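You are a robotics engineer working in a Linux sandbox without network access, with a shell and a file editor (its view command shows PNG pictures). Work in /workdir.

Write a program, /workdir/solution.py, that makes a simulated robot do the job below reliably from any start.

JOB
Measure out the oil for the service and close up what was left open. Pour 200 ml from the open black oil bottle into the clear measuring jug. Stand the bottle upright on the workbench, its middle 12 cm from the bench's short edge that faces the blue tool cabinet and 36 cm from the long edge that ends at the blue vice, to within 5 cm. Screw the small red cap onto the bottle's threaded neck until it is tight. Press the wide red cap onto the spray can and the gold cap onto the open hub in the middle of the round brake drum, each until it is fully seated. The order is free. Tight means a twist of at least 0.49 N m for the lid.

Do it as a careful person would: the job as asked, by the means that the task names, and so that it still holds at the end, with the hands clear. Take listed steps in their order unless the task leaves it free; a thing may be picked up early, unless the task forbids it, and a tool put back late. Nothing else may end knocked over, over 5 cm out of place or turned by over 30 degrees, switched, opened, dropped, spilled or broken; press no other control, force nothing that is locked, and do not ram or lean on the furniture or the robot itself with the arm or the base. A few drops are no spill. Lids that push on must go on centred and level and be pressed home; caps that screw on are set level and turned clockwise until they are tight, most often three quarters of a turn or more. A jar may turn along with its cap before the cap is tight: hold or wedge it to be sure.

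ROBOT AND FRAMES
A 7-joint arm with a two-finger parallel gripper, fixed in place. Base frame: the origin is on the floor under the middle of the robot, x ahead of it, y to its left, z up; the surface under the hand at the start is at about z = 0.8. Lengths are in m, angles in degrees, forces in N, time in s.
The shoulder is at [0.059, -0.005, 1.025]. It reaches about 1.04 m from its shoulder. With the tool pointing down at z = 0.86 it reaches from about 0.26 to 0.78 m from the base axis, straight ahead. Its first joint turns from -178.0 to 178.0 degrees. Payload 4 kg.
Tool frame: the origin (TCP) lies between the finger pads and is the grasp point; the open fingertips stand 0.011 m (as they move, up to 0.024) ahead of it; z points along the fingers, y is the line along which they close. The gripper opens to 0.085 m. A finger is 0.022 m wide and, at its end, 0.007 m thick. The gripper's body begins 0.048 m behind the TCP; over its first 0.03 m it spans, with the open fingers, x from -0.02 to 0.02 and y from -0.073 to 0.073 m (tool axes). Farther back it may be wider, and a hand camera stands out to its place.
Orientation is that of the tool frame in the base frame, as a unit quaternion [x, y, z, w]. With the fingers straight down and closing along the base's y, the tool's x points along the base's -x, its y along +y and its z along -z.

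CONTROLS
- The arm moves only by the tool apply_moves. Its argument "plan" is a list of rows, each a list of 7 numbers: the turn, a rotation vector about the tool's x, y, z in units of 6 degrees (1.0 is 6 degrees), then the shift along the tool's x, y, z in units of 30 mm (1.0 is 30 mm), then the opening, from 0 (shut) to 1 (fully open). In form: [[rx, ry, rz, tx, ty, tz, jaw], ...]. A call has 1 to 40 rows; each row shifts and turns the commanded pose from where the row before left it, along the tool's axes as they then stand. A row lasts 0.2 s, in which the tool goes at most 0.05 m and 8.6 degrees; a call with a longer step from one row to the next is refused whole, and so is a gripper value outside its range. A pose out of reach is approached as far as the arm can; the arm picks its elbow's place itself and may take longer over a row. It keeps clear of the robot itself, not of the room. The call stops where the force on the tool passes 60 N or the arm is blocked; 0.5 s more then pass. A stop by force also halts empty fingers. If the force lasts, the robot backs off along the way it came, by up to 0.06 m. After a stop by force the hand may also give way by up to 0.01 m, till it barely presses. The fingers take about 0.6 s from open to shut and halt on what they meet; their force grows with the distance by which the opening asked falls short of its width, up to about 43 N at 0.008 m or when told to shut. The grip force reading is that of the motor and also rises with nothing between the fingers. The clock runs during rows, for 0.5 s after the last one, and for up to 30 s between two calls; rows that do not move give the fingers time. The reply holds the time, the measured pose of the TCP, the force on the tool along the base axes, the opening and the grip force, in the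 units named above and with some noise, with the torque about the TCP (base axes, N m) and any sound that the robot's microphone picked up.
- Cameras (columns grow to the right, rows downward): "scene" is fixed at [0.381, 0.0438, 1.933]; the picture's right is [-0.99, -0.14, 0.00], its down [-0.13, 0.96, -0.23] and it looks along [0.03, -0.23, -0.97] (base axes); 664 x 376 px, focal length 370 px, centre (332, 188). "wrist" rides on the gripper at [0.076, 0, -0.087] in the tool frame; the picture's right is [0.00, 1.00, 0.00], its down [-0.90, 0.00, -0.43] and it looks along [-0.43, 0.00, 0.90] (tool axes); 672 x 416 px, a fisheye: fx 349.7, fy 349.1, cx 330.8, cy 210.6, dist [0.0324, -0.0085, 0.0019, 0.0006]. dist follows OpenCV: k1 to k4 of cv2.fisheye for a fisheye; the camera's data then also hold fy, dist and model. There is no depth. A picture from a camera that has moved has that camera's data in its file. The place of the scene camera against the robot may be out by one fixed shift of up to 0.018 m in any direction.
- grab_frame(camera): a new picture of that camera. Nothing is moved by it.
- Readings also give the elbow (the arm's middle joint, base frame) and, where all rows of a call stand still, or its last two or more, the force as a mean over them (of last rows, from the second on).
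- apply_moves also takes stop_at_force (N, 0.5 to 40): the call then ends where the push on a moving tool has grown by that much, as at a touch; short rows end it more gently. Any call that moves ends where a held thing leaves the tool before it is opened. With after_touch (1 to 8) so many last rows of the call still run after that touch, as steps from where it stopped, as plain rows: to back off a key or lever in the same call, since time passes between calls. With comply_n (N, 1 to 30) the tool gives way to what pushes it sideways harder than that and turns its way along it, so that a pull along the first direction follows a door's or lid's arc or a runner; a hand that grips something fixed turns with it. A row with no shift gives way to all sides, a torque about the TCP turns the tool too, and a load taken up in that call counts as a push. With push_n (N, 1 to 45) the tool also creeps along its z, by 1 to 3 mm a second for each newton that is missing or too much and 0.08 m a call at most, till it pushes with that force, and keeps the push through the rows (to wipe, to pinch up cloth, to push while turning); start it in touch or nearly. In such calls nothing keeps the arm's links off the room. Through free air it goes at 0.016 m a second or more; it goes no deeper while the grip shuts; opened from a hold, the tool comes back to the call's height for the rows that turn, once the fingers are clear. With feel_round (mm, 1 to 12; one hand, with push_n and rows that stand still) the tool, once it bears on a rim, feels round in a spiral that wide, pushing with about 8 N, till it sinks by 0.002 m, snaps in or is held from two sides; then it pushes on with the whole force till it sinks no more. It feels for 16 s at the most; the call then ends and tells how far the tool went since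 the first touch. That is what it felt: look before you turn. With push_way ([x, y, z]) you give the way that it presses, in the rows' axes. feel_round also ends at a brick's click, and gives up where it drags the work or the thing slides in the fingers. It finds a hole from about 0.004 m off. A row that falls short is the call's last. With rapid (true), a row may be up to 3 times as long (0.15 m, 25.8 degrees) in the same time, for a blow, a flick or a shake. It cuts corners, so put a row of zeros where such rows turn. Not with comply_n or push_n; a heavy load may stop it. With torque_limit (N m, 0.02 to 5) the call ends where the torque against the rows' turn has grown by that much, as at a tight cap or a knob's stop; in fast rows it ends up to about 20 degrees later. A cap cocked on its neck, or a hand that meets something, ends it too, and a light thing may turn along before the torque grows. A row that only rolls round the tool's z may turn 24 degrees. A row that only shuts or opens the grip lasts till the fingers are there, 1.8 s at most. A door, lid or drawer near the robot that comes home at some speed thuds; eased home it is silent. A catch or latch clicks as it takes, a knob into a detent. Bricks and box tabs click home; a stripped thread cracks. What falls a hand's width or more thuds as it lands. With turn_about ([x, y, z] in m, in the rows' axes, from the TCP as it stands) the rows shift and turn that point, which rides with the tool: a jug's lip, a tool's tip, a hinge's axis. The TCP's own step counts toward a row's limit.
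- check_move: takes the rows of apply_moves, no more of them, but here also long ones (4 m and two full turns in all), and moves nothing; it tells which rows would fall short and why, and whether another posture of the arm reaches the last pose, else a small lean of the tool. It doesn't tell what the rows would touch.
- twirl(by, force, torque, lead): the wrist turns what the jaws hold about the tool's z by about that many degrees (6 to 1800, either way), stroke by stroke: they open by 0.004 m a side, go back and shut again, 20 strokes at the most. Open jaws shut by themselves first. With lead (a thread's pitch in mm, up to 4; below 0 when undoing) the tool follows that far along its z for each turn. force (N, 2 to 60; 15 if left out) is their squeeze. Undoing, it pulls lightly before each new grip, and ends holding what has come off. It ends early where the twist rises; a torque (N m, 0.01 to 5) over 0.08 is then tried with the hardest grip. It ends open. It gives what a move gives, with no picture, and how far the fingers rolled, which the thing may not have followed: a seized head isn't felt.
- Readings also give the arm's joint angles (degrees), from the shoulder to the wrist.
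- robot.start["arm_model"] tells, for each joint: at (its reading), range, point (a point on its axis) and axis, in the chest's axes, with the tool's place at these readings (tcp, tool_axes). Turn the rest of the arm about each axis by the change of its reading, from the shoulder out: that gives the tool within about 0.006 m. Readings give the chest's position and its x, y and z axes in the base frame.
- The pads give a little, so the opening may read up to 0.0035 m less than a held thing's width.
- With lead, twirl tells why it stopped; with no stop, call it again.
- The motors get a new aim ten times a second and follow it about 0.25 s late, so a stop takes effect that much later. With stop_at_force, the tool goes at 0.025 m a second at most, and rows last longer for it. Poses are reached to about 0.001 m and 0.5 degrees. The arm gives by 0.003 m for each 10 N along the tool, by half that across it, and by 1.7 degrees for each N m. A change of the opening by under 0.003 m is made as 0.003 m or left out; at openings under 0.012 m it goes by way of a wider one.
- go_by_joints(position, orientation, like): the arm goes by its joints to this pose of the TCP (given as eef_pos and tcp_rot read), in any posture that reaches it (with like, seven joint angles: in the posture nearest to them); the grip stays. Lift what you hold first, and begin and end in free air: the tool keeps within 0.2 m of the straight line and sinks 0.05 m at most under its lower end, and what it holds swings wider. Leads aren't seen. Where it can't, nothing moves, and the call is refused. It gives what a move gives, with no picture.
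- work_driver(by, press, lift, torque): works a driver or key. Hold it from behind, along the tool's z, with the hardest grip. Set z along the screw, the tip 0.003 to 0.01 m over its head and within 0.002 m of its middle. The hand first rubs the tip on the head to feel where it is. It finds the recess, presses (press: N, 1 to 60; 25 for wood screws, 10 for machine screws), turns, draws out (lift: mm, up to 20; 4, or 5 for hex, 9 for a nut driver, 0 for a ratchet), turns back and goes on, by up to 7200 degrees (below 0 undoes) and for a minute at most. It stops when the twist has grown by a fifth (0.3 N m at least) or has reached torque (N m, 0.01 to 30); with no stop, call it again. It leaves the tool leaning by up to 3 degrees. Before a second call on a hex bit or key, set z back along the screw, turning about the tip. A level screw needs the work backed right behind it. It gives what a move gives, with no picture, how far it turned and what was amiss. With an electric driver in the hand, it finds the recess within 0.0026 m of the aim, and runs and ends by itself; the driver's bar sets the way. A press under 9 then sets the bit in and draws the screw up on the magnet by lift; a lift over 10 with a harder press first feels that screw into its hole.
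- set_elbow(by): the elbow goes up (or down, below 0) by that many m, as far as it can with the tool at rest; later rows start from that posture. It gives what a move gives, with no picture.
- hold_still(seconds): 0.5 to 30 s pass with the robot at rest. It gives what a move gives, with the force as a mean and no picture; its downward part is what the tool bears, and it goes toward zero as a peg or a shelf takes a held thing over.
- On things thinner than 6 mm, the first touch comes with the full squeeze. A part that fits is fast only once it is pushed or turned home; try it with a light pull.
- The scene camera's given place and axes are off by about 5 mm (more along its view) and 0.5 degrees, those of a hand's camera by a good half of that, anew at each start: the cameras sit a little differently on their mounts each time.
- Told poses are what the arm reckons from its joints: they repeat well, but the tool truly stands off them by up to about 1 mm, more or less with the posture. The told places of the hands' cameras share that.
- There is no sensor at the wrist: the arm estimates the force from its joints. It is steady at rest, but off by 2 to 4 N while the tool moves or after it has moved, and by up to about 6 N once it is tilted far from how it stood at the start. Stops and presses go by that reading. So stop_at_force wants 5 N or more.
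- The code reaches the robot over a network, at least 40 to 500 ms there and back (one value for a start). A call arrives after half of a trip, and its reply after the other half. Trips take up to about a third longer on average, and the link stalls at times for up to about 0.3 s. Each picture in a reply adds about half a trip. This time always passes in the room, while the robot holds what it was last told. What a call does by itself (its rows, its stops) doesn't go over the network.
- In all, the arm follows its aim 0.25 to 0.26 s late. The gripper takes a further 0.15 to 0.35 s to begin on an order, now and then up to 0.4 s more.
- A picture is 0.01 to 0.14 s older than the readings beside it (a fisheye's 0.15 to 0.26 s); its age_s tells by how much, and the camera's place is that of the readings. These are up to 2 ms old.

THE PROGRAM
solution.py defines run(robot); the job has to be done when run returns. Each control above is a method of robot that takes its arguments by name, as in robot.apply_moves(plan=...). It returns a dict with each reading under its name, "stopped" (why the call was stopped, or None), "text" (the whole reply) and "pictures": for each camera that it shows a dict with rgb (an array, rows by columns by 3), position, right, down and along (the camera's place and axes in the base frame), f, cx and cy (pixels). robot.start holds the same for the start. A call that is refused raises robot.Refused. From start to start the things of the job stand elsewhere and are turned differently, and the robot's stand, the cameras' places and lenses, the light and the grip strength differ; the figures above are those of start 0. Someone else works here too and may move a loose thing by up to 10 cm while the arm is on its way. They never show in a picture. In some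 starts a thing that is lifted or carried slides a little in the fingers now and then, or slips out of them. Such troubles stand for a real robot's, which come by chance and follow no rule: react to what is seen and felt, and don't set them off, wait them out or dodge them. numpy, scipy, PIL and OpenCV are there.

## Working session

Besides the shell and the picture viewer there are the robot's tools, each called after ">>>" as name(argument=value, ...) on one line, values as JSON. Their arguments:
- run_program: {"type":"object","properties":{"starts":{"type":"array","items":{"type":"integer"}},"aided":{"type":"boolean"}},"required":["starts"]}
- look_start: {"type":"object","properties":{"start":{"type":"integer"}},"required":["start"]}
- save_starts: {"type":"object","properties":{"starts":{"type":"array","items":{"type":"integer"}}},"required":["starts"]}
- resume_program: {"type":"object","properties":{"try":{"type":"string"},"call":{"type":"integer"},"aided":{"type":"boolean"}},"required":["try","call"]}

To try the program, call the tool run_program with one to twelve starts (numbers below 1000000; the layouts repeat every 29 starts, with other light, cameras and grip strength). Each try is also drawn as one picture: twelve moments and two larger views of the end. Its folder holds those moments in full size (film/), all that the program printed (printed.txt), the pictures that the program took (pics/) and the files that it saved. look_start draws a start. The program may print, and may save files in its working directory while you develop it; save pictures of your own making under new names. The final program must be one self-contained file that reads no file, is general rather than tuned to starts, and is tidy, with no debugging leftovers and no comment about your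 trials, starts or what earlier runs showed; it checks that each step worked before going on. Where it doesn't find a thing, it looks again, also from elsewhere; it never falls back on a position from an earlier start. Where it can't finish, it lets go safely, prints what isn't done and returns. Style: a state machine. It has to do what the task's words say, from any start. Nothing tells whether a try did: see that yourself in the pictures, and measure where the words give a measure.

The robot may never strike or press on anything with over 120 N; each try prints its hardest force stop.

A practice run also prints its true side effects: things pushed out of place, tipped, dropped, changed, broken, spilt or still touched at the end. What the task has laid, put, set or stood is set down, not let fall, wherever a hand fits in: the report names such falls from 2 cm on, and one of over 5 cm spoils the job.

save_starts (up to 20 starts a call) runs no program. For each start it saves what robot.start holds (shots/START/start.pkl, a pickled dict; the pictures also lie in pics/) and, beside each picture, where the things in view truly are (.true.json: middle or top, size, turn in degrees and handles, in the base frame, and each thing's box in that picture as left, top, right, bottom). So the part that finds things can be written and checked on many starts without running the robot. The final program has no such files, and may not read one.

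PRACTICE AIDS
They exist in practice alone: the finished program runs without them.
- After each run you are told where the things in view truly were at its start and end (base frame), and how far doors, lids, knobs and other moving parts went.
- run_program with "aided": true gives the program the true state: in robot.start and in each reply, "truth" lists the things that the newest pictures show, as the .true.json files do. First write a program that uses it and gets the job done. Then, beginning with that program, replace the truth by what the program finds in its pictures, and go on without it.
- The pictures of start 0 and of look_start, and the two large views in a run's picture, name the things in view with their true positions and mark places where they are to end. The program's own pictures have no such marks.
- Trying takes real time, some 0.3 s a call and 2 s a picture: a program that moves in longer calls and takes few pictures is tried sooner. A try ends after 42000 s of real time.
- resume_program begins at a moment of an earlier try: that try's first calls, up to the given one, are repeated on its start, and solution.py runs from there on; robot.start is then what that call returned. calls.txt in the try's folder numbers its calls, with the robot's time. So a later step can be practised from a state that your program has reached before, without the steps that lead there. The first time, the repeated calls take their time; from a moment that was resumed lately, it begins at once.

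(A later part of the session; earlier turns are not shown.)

```bash
cd /workdir && cat runs/027_start21/log.txt | grep -v "roll"; tail -4 runs/027_start21/calls.txt; ls runs/027_start21
```

```text
   0.0 #0 survey survey
  32.7   survey {'drum': [0.621, -0.545], 'bottle': [0.516, -0.008], 'jug': [0.698, -0.059], 'can': [0.649, -0.328], 'wide cap': [0.701, -0.404], 'gold cap': [0.368, -0.453], 'small cap': [0.382, -0.298]}
  32.7 #18 choose survey
  32.7 #18 take_cap gold cap
  48.3   v07 spot gold cap moved 0.6 q [1.02 1.02 0.2  0.25 0.17] err [0.3 0.2]
  54.7   v08 spot gold cap moved 0.9 q [1.   1.   0.11 0.16 0.12] err [-0.1 -0.5]
  62.0      holds [0.05]  ->  w 0.0495 26.5 z 0.8355
  63.7      holds [0.05]  ->  w 0.0495 26.8 z 0.8857
  63.7 #28 set_cap gold cap
  68.2    held gold cap err(tool) [-0.1 -0.1 -0.5] tilt 0 model 0.1 w 0.0495
  68.2   v09 spot drum moved 0.5 q [0.78 0.78 0.07 0.12 0.09] err [ 0.2 -1.2]
  71.9    #34 apply_moves {'stop_at_force': 7} [0.6221, -0.5455, 0.8973] F [-0.5, 2.0, 1.0] w 0.0495 stopped in row 4: the force on the tool changed by as much as was asked; the commanded pose now lies on the row's line, as far along as the tool got
  73.7      holds [0.05]  ->  w 0.0495 27.1 z 0.8973
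  73.7    #35 apply_moves {'push_n': 24} [0.6231, -0.5455, 0.894] F [-7.9, 8.4, 24.1] w 0.0495 heard: snap
  80.7 #37 check_cap gold cap
  80.7 #37 choose gold cap
  80.7 #37 take_cap wide cap
  85.7   v10 spot wide cap moved 0.7 q [1.27 1.27 0.06 0.17 0.12] err [ 0.4 -0.6]
  90.0   v11 spot can moved 0.3 q [0.69 0.69 0.2  0.07 0.16] err [ 0.7 -0.6]
  90.0 #43 shift wide cap
  95.7   v12 spot can moved 0.5 q [0.55 0.55 0.1  0.06 0.12] err [ 0.2 -0.7]
 104.4      holds [0.06]  ->  w 0.066 16.4 z 0.9293
 105.6      holds [0.06]  ->  w 0.066 16.7 z 0.947
 109.1    #53 apply_moves {'stop_at_force': 7} [0.6173, -0.3091, 0.9293] F [-2.1, 1.3, -4.3] w 0.066 stopped in row 7: the force on the tool changed by as much as was asked; the commanded pose now lies on the row's line, as far along as the tool got
 112.8      set_down []  ->  w 0.0853 0.1 z 0.9295
 114.5 #55 take_cap wide cap
 118.0   v13 spot wide cap moved 0.4 q [1.28 1.28 0.12 0.15 0.15] err [ 0.7 -0.8]
 125.2   v14 spot wide cap moved 1.1 q [1.32 1.32 0.19 0.09 0.22] err [-0.4 -0.5]
 133.3      holds [0.06]  ->  w 0.0615 15.0 z 0.8341
 135.0      holds [0.06]  ->  w 0.0615 0.1 z 0.8832
 135.0 #65 set_cap wide cap
 135.0    #66 go_by_joints {} [0.6998, -0.4039, 0.8831] F [-0.8, 0.7, -2.8] w 0.0553 stopped: the held thing left the tool; the commanded pose is now the measured one
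 136.4 TROUBLE the arm was stopped on its way: the held thing left the tool; the commanded pose is now the measured one
 136.4 #66 recover wide cap
 136.4 #66 finish wide cap
 138.8 end: calls 67 real 138 s cpu 17
64 133.3 s apply_moves
65 135.0 s apply_moves
66 136.4 s go_by_joints
67 138.8 s apply_moves
calls.txt
film
film.png
log.txt
pics
printed.txt
solution.py
v01.pkl
v02.pkl
v03.pkl
v04.pkl
v05.pkl
v06.pkl
v07.pkl
v08.pkl
v09.pkl
v10.pkl
v11.pkl
v12.pkl
v13.pkl
v14.pkl
```

View /workdir/runs/027_start21/film.png

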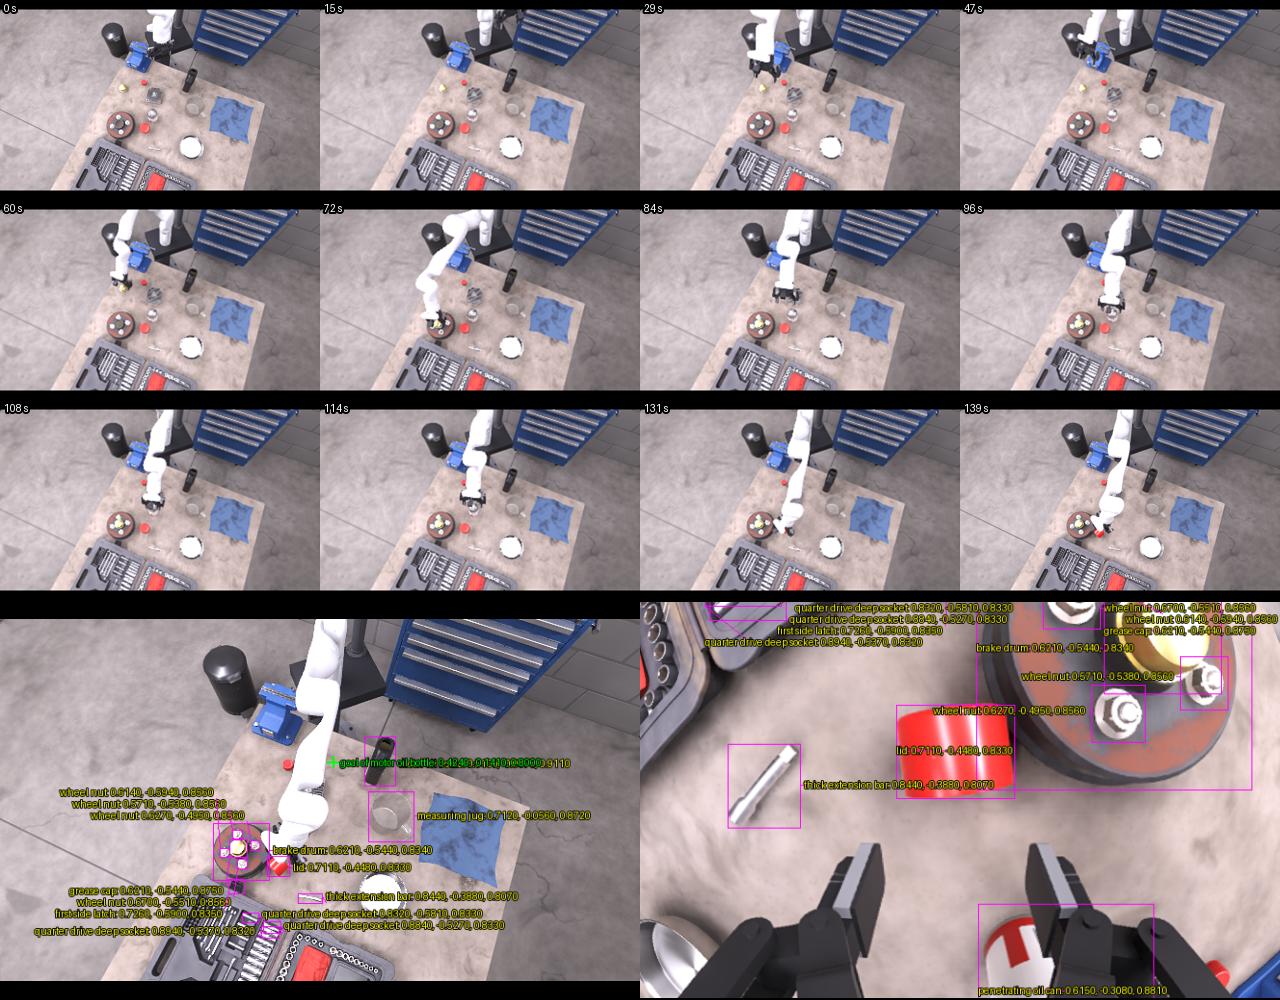

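```bash
cd /workdir; ls dev; wc -l dev/p*.py; cat dev/p1_geometry.py dev/p2_motion.py
```

```text
base0.py
build.sh
cam0.py
dbg1.py
dbg2.py
dbg3.py
dry.py
dryall.py
exp1.py
exp10.py
exp11.py
exp12.py
exp13.py
exp2.py
exp3.py
exp4.py
exp5.py
exp6.py
exp7.py
exp8.py
exp9.py
kin0.py
layouts.json
lib.py
m_scene0.png
m_scene1.png
m_scene2.png
m_wrist0.png
m_wrist1.png
m_wrist2.png
mklay.py
mont.py
p1_geometry.py
p2_motion.py
p3_view.py
p4_find.py
p5_eye.py
p6_job.py
pk.py
plan29.py
sv.py
t1.py
t10.py
t11.py
t12.py
t13.py
t14.py
t15.py
t16.py
t2.py
t3.py
t4.py
t5.py
t6.py
t7.py
t8.py
t9.py
tr.py
v.png
v0.png
v1.png
v2.png
v_bottle.png
v_can.png
v_drum.png
v_jug.png
v_vice.png
x_log.py
x_survey.py
x_t.py
x_truth.py
  102 dev/p1_geometry.py
  341 dev/p2_motion.py
  193 dev/p3_view.py
  239 dev/p4_find.py
  183 dev/p5_eye.py
  487 dev/p6_job.py
    7 dev/pk.py
   38 dev/plan29.py
 1590 total
"""Service job at the workbench: measure out 200 ml of oil, stand the bottle at its place, fit three caps.

The job is a state machine (class Job). Below it lie a motion layer (Kinematics, Room, Arm) and a vision layer
(View, Eye and the find_* / fit_* functions). Lengths are in m, angles in degrees, joint angles in radians.
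"""
from collections import Counter, namedtuple

import cv2
import numpy as np
from scipy import ndimage, optimize
from scipy.spatial.transform import Rotation

UP = np.array([0.0, 0.0, 1.0])
LEVEL = np.eye(3)
BENCH_Z = 0.8


class Trouble(Exception):
    """A step did not work out; the state machine decides how to go on."""


# ---------------------------------------------------------------------------------------------------- geometry

def unit(v):
    v = np.asarray(v, float)
    return v / np.linalg.norm(v, axis=-1, keepdims=True)


def turn(axis, degrees):
    return Rotation.from_rotvec(unit(axis) * np.radians(degrees)).as_matrix()


def heading(azimuth):
    return np.array([np.cos(np.radians(azimuth)), np.sin(np.radians(azimuth)), 0.0])


def azimuth_of(v):
    return float(np.degrees(np.arctan2(v[1], v[0])))


def at(xy, height):
    """The point that lies this high over the bench."""
    return np.array([xy[0], xy[1], BENCH_Z + height])


def leaning(azimuth, lean):
    """Tool axes with the fingers leaning from straight down toward the azimuth, the camera on that side."""
    return turn(UP, azimuth) @ turn([0, 1, 0], -lean) @ np.diag([1.0, -1.0, -1.0])


def facing(rot):
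    """The azimuth that leaning() takes for these tool axes."""
    return azimuth_of(rot[:, 1]) + 90


def wrapped(degrees, period=360):
    return (degrees + period / 2) % period - period / 2


def angle_between(a, b):
    return float(np.degrees(Rotation.from_matrix(a.T @ b).magnitude()))


def chain(outer, inner):
    """A pose (place, axes) that is given in the frame of another pose."""
    return outer[0] + outer[1] @ inner[0], outer[1] @ inner[1]


def undo(pose):
    return -pose[1].T @ pose[0], pose[1].T


def raised(pose, by):
    return pose[0] + by * UP, pose[1]


def backed(pose, by):
    return pose[0] - by * pose[1][:, 2], pose[1]


def rolled(pose, by):
    return pose[0], pose[1] @ turn(UP, by)


def apart(a, b):
    """The level distance of two places."""
    return float(np.linalg.norm(np.asarray(a)[:2] - np.asarray(b)[:2]))


def line(start, end, step=0.03, swing=6.0, count=None):
    """Evenly spaced poses from one pose (left out) to another."""
    (p0, r0), (p1, r1) = start, end
    spin = Rotation.from_matrix(r0.T @ r1).as_rotvec()
    n = count or max(1, int(np.ceil(max(np.linalg.norm(p1 - p0) / step, np.degrees(np.linalg.norm(spin)) / swing))))
    return [(p0 + (p1 - p0) * k / n, r0 @ Rotation.from_rotvec(spin * k / n).as_matrix()) for k in range(1, n + 1)]


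def circle(radius, count=72):
    a = np.linspace(0, 2 * np.pi, count, endpoint=False)
    return radius * np.stack([np.cos(a), np.sin(a), 0 * a], 1)


# ------------------------------------------------------------------------------------------------------ motion

def mirrored(balls):
    return [(x, s * y, z, r) for x, y, z, r in balls for s in ((1, -1) if y else (1,))]


# The hand as balls (x, y, z, radius) in the tool frame.
FINGER_BALLS = np.array(mirrored([(0, 0.046, 0.002, 0.011), (0, 0.048, -0.018, 0.013)]))
HAND_BALLS = np.array(mirrored([
    (0, 0.055, -0.045, 0.02), (0, 0.055, -0.075, 0.02), (0, 0.05, -0.1, 0.018), (0, 0.02, -0.078, 0.028),
    (0, 0, -0.115, 0.04), (0, 0, -0.15, 0.04), (0, 0, -0.19, 0.04), (0, 0, -0.23, 0.042), (0, 0, -0.27, 0.047),
    (0.083, 0, -0.104, 0.022), (0.062, 0.03, -0.156, 0.025), (0.062, 0, -0.156, 0.025),
    (-0.038, 0, -0.105, 0.022), (-0.038, 0, -0.125, 0.022)]))
NO_BALLS = np.zeros((0, 4))
# The post on the robot's stand, and the head that it carries.
POST_XY, POST_RADIUS = np.array([-0.04, 0.17]), 0.025
HEAD_AT, HEAD_RADIUS = np.array([-0.04, 0.17, 1.5]), 0.075


def placed(balls, tcp, tool):
    """The centres of the tool frame's balls at each of a batch of poses."""
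    return tcp[:, None] + balls[:, :3] @ tool.transpose(0, 2, 1)


def post_gap(centres, radii):
    """Least distance of the balls from the post, its head, and the unseen room behind the robot."""
    post = np.linalg.norm(centres[..., :2] - POST_XY, axis=-1) - POST_RADIUS
    head = np.linalg.norm(centres - HEAD_AT, axis=-1) - HEAD_RADIUS
    return np.minimum(np.minimum(post, head) - radii, centres[..., 0] + 0.25).min(-1, initial=1)


class Kinematics:
    """Forward and inverse kinematics for whole batches of postures."""

    def __init__(self, start):
        model = start["arm_model"]
        axes, origin = np.array(start["chest axes"]).T, np.array(start["chest position"])
        self.rest = np.radians(model["at"])
        self.low, self.high = np.radians(model["range"]).T
        self.points = np.array(model["point"]) @ axes.T + origin
        self.axes = unit(np.array(model["axis"]) @ axes.T)
        self.tcp = axes @ np.array(model["tcp"]) + origin
        self.tool = Rotation.from_matrix(axes @ np.array(model["tool_axes"]).T).as_matrix()
        self.cross = np.array([np.cross(np.eye(3), a) for a in self.axes])

    def forward(self, q):
        """TCP, tool axes, joint points and joint axes of each posture."""
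        change = np.atleast_2d(q) - self.rest
        rot, shift = np.tile(np.eye(3), (len(change), 1, 1)), np.zeros((len(change), 3))
        points, axes = np.empty((2, len(change), 7, 3))
        for i, k in enumerate(self.cross):
            points[:, i], axes[:, i] = rot @ self.points[i] + shift, rot @ self.axes[i]
            a = change[:, i, None, None]
            rot = rot @ (np.eye(3) + np.sin(a) * k + (1 - np.cos(a)) * (k @ k))
            shift = points[:, i] - rot @ self.points[i]
        return rot @ self.tcp + shift, rot @ self.tool, points, axes

    def inverse(self, p, rot, q, rounds=40):
        """Postures that reach the poses with the elbow swung as in the seeds q, and whether each one does."""
        q = np.array(np.atleast_2d(q), float)
        swing = q[:, 2].copy()
        for k in range(rounds + 1):
            tcp, tool, points, axes = self.forward(q)
            spin = Rotation.from_matrix(rot @ tool.transpose(0, 2, 1)).as_rotvec()
            error = np.concatenate([p - tcp, 0.3 * spin], 1)
            if k == rounds:
                return q, np.linalg.norm(error, axis=1) < 0.001
            jac = np.concatenate([np.cross(axes, tcp[:, None] - points), 0.3 * axes], 2).transpose(0, 2, 1)
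            damping = (1e-4 + 0.05 * (error ** 2).sum(1))[:, None, None] * np.eye(6)
            inverse = np.linalg.solve(jac @ jac.transpose(0, 2, 1) + damping, jac).transpose(0, 2, 1)
            step = (inverse @ error[..., None])[..., 0]
            if k < rounds - 4:
                ease = np.maximum(0, self.low + 0.3 - q) - np.maximum(0, q - self.high + 0.3)
                ease[:, 2] += 0.3 * (swing - q[:, 2])
                step += ease - (inverse @ (jac @ ease[..., None]))[..., 0]
            step /= np.maximum(1, np.abs(step).max(1) / 0.4)[:, None]
            q = np.clip(q + step, self.low + 0.04, self.high - 0.04)

    def in_reach(self, p, rot):
        """Whether the wrist's middle lies within the arm's length of the shoulder at these poses."""
        shoulder, elbow, wrist = self.points[[1, 3, 5]]
        length = np.linalg.norm(elbow - shoulder) + np.linalg.norm(wrist - elbow)
        return np.linalg.norm(p + rot @ ((wrist - self.tcp) @ self.tool) - shoulder, axis=-1) < length + 0.01

    def strain(self, q):
        """How awkward postures are: joints near their ends, the elbow swung out or behind the shoulder."""
        near = np.maximum(0, 0.35 - np.minimum(q - self.low, self.high - q))
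        return 12 * (near ** 2).sum(-1) + 0.5 * q[..., 2] ** 2 + np.minimum(0, q[..., 1] + 0.3) ** 2

    def seeds(self, p):
        facing = np.arctan2(p[1], p[0] - self.points[0, 0])
        wrists = [(0, 0.9, 0, 0), (0, -0.7, 0, 0), (0, 0.9, 2, 0), (0, 0.9, -2, 0)]
        wrists += [(s * 1.5, b * 1.2, -s * b * 1.2, s * b * 0.6) for s in (1, -1) for b in (1, -1)]
        return np.array([[facing + aside + 0.7 * q3, 0.5, q3, 1.7, q5, q6, q7]
                         for q5, q6, q7, aside in wrists for q3 in (0, 0.7, -0.7)])


class Room:
    """What the arm has to keep clear of: upright things of known shape, and mapped clutter of known height."""

    def __init__(self):
        self.things = {}
        self.layers = []

    def put(self, name, *posts):
        """Each post is (end, other end, radius, height): a rounded upright slab on the bench."""
        self.things[name] = posts

    def gap(self, centres, radii, skip=()):
        """Least distance of the balls (last axis) from the bench and from what stands on it."""
        xy, z = centres[..., :2], centres[..., 2]
        walls = [(grid.read(distance, xy), height) for grid, distance, height in self.layers]
        for name, posts in self.things.items():
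            for a, b, radius, height in posts if name not in skip else ():
                along = np.clip((xy - a) @ (b - a) / max((b - a) @ (b - a), 1e-9), 0, 1)
                walls.append((np.linalg.norm(xy - a - along[..., None] * (b - a), axis=-1) - radius, height))
        least = z - (0 if "bench" in skip else BENCH_Z)
        for aside, height in walls:
            above = z - BENCH_Z - height
            outside = np.hypot(np.maximum(aside, 0), np.maximum(above, 0))
            least = np.minimum(least, outside + np.minimum(np.maximum(aside, above), 0))
        return (least - radii).min(-1, initial=1)


class Arm:
    """Plans and makes moves, and keeps the newest readings."""

    def __init__(self, robot, room):
        self.robot, self.room = robot, room
        self.kin = Kinematics(robot.start)
        self.reply = robot.start
        self.sounds = ""
        self.jaw = 1.0
        self.load = NO_BALLS
        self.random = np.random.default_rng(0)

    @property
    def p(self):
        return np.array(self.reply["eef_pos"])

    @property
    def rot(self):
        return Rotation.from_quat(self.reply["tcp_rot"]).as_matrix()

    @property
    def pose(self):
        return self.p, self.rot

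    @property
    def q(self):
        return np.radians(self.reply["joint angles"])

    @property
    def width(self):
        return self.reply["gripper_width"]

    # Planning

    def hand_gap(self, tcp, tool, skip, load):
        """Least distance of the hand and its load from the room. Only fingers and load may skip the bench."""
        parts = (HAND_BALLS, set(skip) - {"bench"}), (FINGER_BALLS, skip), (load, skip)
        return np.min([self.room.gap(placed(balls, tcp, tool), balls[..., 3], free) for balls, free in parts], 0)

    def arm_gap(self, q, skip, load):
        """Least distance of the arm from the room, and of arm, hand and load from the robot itself."""
        tcp, tool, points, _ = self.kin.forward(q)
        share = np.linspace(0, 1, 7)[:, None]
        upper = points[:, 1, None] * (1 - share) + points[:, 3, None] * share
        lower = points[:, 3, None] * (1 - share) + points[:, 5, None] * share
        links = np.concatenate([upper[:, 2:], lower], 1)
        trunk = np.concatenate([upper[:, :5], points[:, 1, None] - np.outer([0.08, 0.16, 0.24], UP)], 1)
        gaps = [self.room.gap(links, 0.06, set(skip) - {"bench"}), post_gap(links, 0.06)]
        for balls in (HAND_BALLS, FINGER_BALLS, load):
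            centres = placed(balls, tcp, tool)
            own = np.linalg.norm(centres[:, :, None] - trunk[:, None], axis=-1).min(2) - balls[..., 3] - 0.065
            gaps += [own.min(1, initial=1), post_gap(centres, balls[..., 3])]
        return np.min(gaps, 0)

    def clearance(self, q):
        return np.minimum(self.hand_gap(*self.kin.forward(q)[:2], (), self.load), self.arm_gap(q, (), self.load))

    def postures(self, places, axes):
        """All postures found for each pose: their joint angles and the index of their pose."""
        seeds = np.array([self.kin.seeds(p) for p in places])
        index = np.repeat(np.arange(len(places)), seeds.shape[1])
        q, reached = self.kin.inverse(places[index], axes[index], seeds.reshape(-1, 7))
        fresh = np.zeros(len(q), bool)
        fresh[np.unique(np.column_stack([index, np.round(q * 2)]), axis=0, return_index=True)[1]] = True
        return q[reached & fresh], index[reached & fresh]

    def options(self, paths, costs=0.0, skip=(), load=None, laden=range(99), here=False, wanted=0.03, least=0.008):
        """Ways to follow equally long paths of poses, best first: (cost, index of the path, first posture).

        The load is in the hand at the poses that laden names. With here, all begin in the arm's present posture.
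        """
        places, axes = (np.array([[pose[part] for pose in path] for path in paths]) for part in (0, 1))
        loads = [(self.load if load is None else load) if k in laden else NO_BALLS for k in range(len(paths[0]))]
        gap = np.min([self.hand_gap(places[:, k], axes[:, k], skip, balls) for k, balls in enumerate(loads)], 0)
        index = np.flatnonzero((gap > least) & self.kin.in_reach(places, axes).all(1))
        q = np.tile(self.q, (len(index), 1))
        if len(index) and not here:
            q, among = self.postures(places[index, 0], axes[index, 0])
            index = index[among]
        first, strain, gap = q, np.zeros(len(q)), gap[index]
        for k, balls in enumerate(loads):
            if not len(q):
                return []
            after, reached = self.kin.inverse(places[index, k], axes[index, k], q, 10)
            gap = np.minimum(gap, self.arm_gap(after, skip, balls))
            strain = np.maximum(strain, self.kin.strain(after))
            good = reached & (gap > least) & (np.abs(after - q).max(1) < 1.0)
            q, index, first, strain, gap = after[good], index[good], first[good], strain[good], gap[good]
        cost = strain + 2 * (np.maximum(0, wanted - gap) / wanted) ** 2 + 0.08 * np.abs(first - self.q).sum(1)
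        cost += np.broadcast_to(costs, len(paths))[index]
        return [(cost[i], index[i], first[i]) for i in np.argsort(cost) if cost[i] < np.inf]

    def price(self, paths, costs=0.0, **limits):
        """The cost of the best way to follow one of these paths."""
        return min((option[0] for option in self.options(paths, costs, **limits)), default=np.inf)

    def route(self, goal, upright=None):
        """Postures to pass on the way to a goal. An upright axis of the tool frame stays near the vertical."""
        start = self.q
        share = np.linspace(0, 1, 25)[:, None, None]
        ends = self.clearance(np.array([start, goal])) - 0.003

        def passable(near, far, gap):
            q = (near * (1 - share) + far * share).reshape(-1, 7)
            tcp, tool = self.kin.forward(q)[:2]
            away = np.linalg.norm(tcp - self.kin.forward(near)[0], axis=1)
            good = self.clearance(q) > np.minimum(0.035, gap + 0.15 * away)
            if upright is not None:
                good &= (tool @ upright)[:, 2] > np.cos(np.radians(28))
            return good.reshape(len(share), -1).all(0)

        half = ((start + goal) / 2)[None]
        if passable(start, half, ends[0])[0] and passable(goal, half, ends[1])[0]:
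            return [goal]
        for spread in (0.2, 0.35, 0.5, 0.7, 1.0):
            mix = self.random.uniform(0, 1, (300, 1))
            vias = start * mix + goal * (1 - mix) + self.random.normal(0, spread, (300, 7)) * [1, 1, 0.3, 1, 1, 1, 1]
            vias = np.clip(vias, self.kin.low + 0.15, self.kin.high - 0.15)
            vias = vias[self.clearance(vias) > 0.04]
            for end, gap in zip((start, goal), ends):
                vias = vias[passable(end, vias, gap)] if len(vias) else vias
            if len(vias):
                length = np.linalg.norm(vias - start, axis=1) + np.linalg.norm(vias - goal, axis=1)
                return [vias[np.argmin(length + self.kin.strain(vias))], goal]
        return None

    def hops(self, start, end):
        """A straight way in joint space, cut into pieces along which the tool goes nearly straight."""
        tcp = self.kin.forward(np.linspace(start, end, 9))[0]
        if np.linalg.norm(tcp - np.linspace(tcp[0], tcp[-1], 9), axis=1).max() < 0.04:
            return [end]
        return self.hops(start, (start + end) / 2) + self.hops((start + end) / 2, end)

    # Moving

    def call(self, control, **arguments):
        """Works one of the robot's controls. Tells whether it ran to its end."""
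        self.reply = control(**arguments)
        self.sounds += "".join(text for text in self.reply["text"].splitlines() if text.startswith("heard"))
        return not self.reply["stopped"]

    def travel(self, goal, upright=None):
        """Goes to a posture by the joints. Tells whether it got there."""
        way = self.route(goal, upright)
        if way is None:
            return False
        for a, b in zip([self.q] + way, way):
            for q in self.hops(a, b):
                tcp, tool = self.kin.forward(q)[:2]
                try:
                    arrived = self.call(self.robot.go_by_joints, position=tcp[0].tolist(), like=np.degrees(q).tolist(),
                                        orientation=Rotation.from_matrix(tool[0]).as_quat().tolist())
                except self.robot.Refused:
                    return False
                if not arrived:
                    raise Trouble("the arm was stopped on its way: " + self.reply["stopped"])
        return True

    def rise(self, by):
        """Lifts the hand straight up, if it can."""
        path = [raised(self.pose, by * share) for share in (0.5, 1)]
        if self.options([path], here=True, least=min(0, self.clearance(self.q[None])[0]) - 0.005):
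            self.trace(path, 0.02)

    def reach(self, paths, costs=0.0, upright=None, **limits):
        """Goes to the beginning of the best of several paths and tells which one that is."""
        options = self.options(paths, costs, **limits)
        for count in (2, 4, 8, 16) if options else ():
            for _, index, q in options[:count]:
                if self.travel(q, upright):
                    return index
            self.rise(0.06)
        raise Trouble("no way found for the arm")

    def follow(self, poses, step, swing, **options):
        """Straight moves through these poses. Tells whether the tool got to the last."""
        poses = [pose for a, b in zip([self.pose] + poses, poses) for pose in line(a, b, step, swing)]
        rows = []
        for (p0, r0), (p1, r1) in zip([self.pose] + poses, poses):
            spin = Rotation.from_matrix(r0.T @ r1).as_rotvec(degrees=True)
            rows.append([*(spin / 6).tolist(), *(r0.T @ (p1 - p0) / 0.03).tolist(), self.jaw])
        for k in range(0, len(rows), 40):
            p, rot = poses[k:k + 40][-1]
            if not self.call(self.robot.apply_moves, plan=rows[k:k + 40], **options):
                return False
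            if np.linalg.norm(self.p - p) > 0.025 or angle_between(self.rot, rot) > 6:
                return False
        return True

    def trace(self, poses, step=0.03, swing=6.0):
        if not self.follow(poses, step, swing):
            raise Trouble("a move fell short: %s" % (self.reply["stopped"] or "out of reach"))

    def touch(self, pose, force):
        """Creeps toward a pose until something is felt. Tells whether something was."""
        return not self.follow([pose], 0.005, 3, stop_at_force=force)

    def press(self, force, rows, **options):
        """Pushes straight down with a force."""
        self.call(self.robot.apply_moves, plan=[[0, 0, 0, 0, 0, 0, self.jaw]] * rows, push_n=force,
                  push_way=(-self.rot[2]).tolist(), **options)

    def roll(self, turns, **options):
        """Turns the tool about its own axis, clockwise from above, by so many degrees a row."""
        if not self.call(self.robot.apply_moves, plan=[[0, 0, by / 6, 0, 0, 0, self.jaw] for by in turns], **options):
            raise Trouble("a turn was stopped: " + self.reply["stopped"])

    def grip(self, width):
        self.jaw = float(np.clip(width / 0.085, 0, 1))
        self.call(self.robot.apply_moves, plan=[[0, 0, 0, 0, 0, 0, self.jaw]])

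    def wait(self, seconds=0.5):
        """Rests, and gives the mean force on the tool."""
        self.call(self.robot.hold_still, seconds=seconds)
        return np.array(self.reply["mean force"])
```

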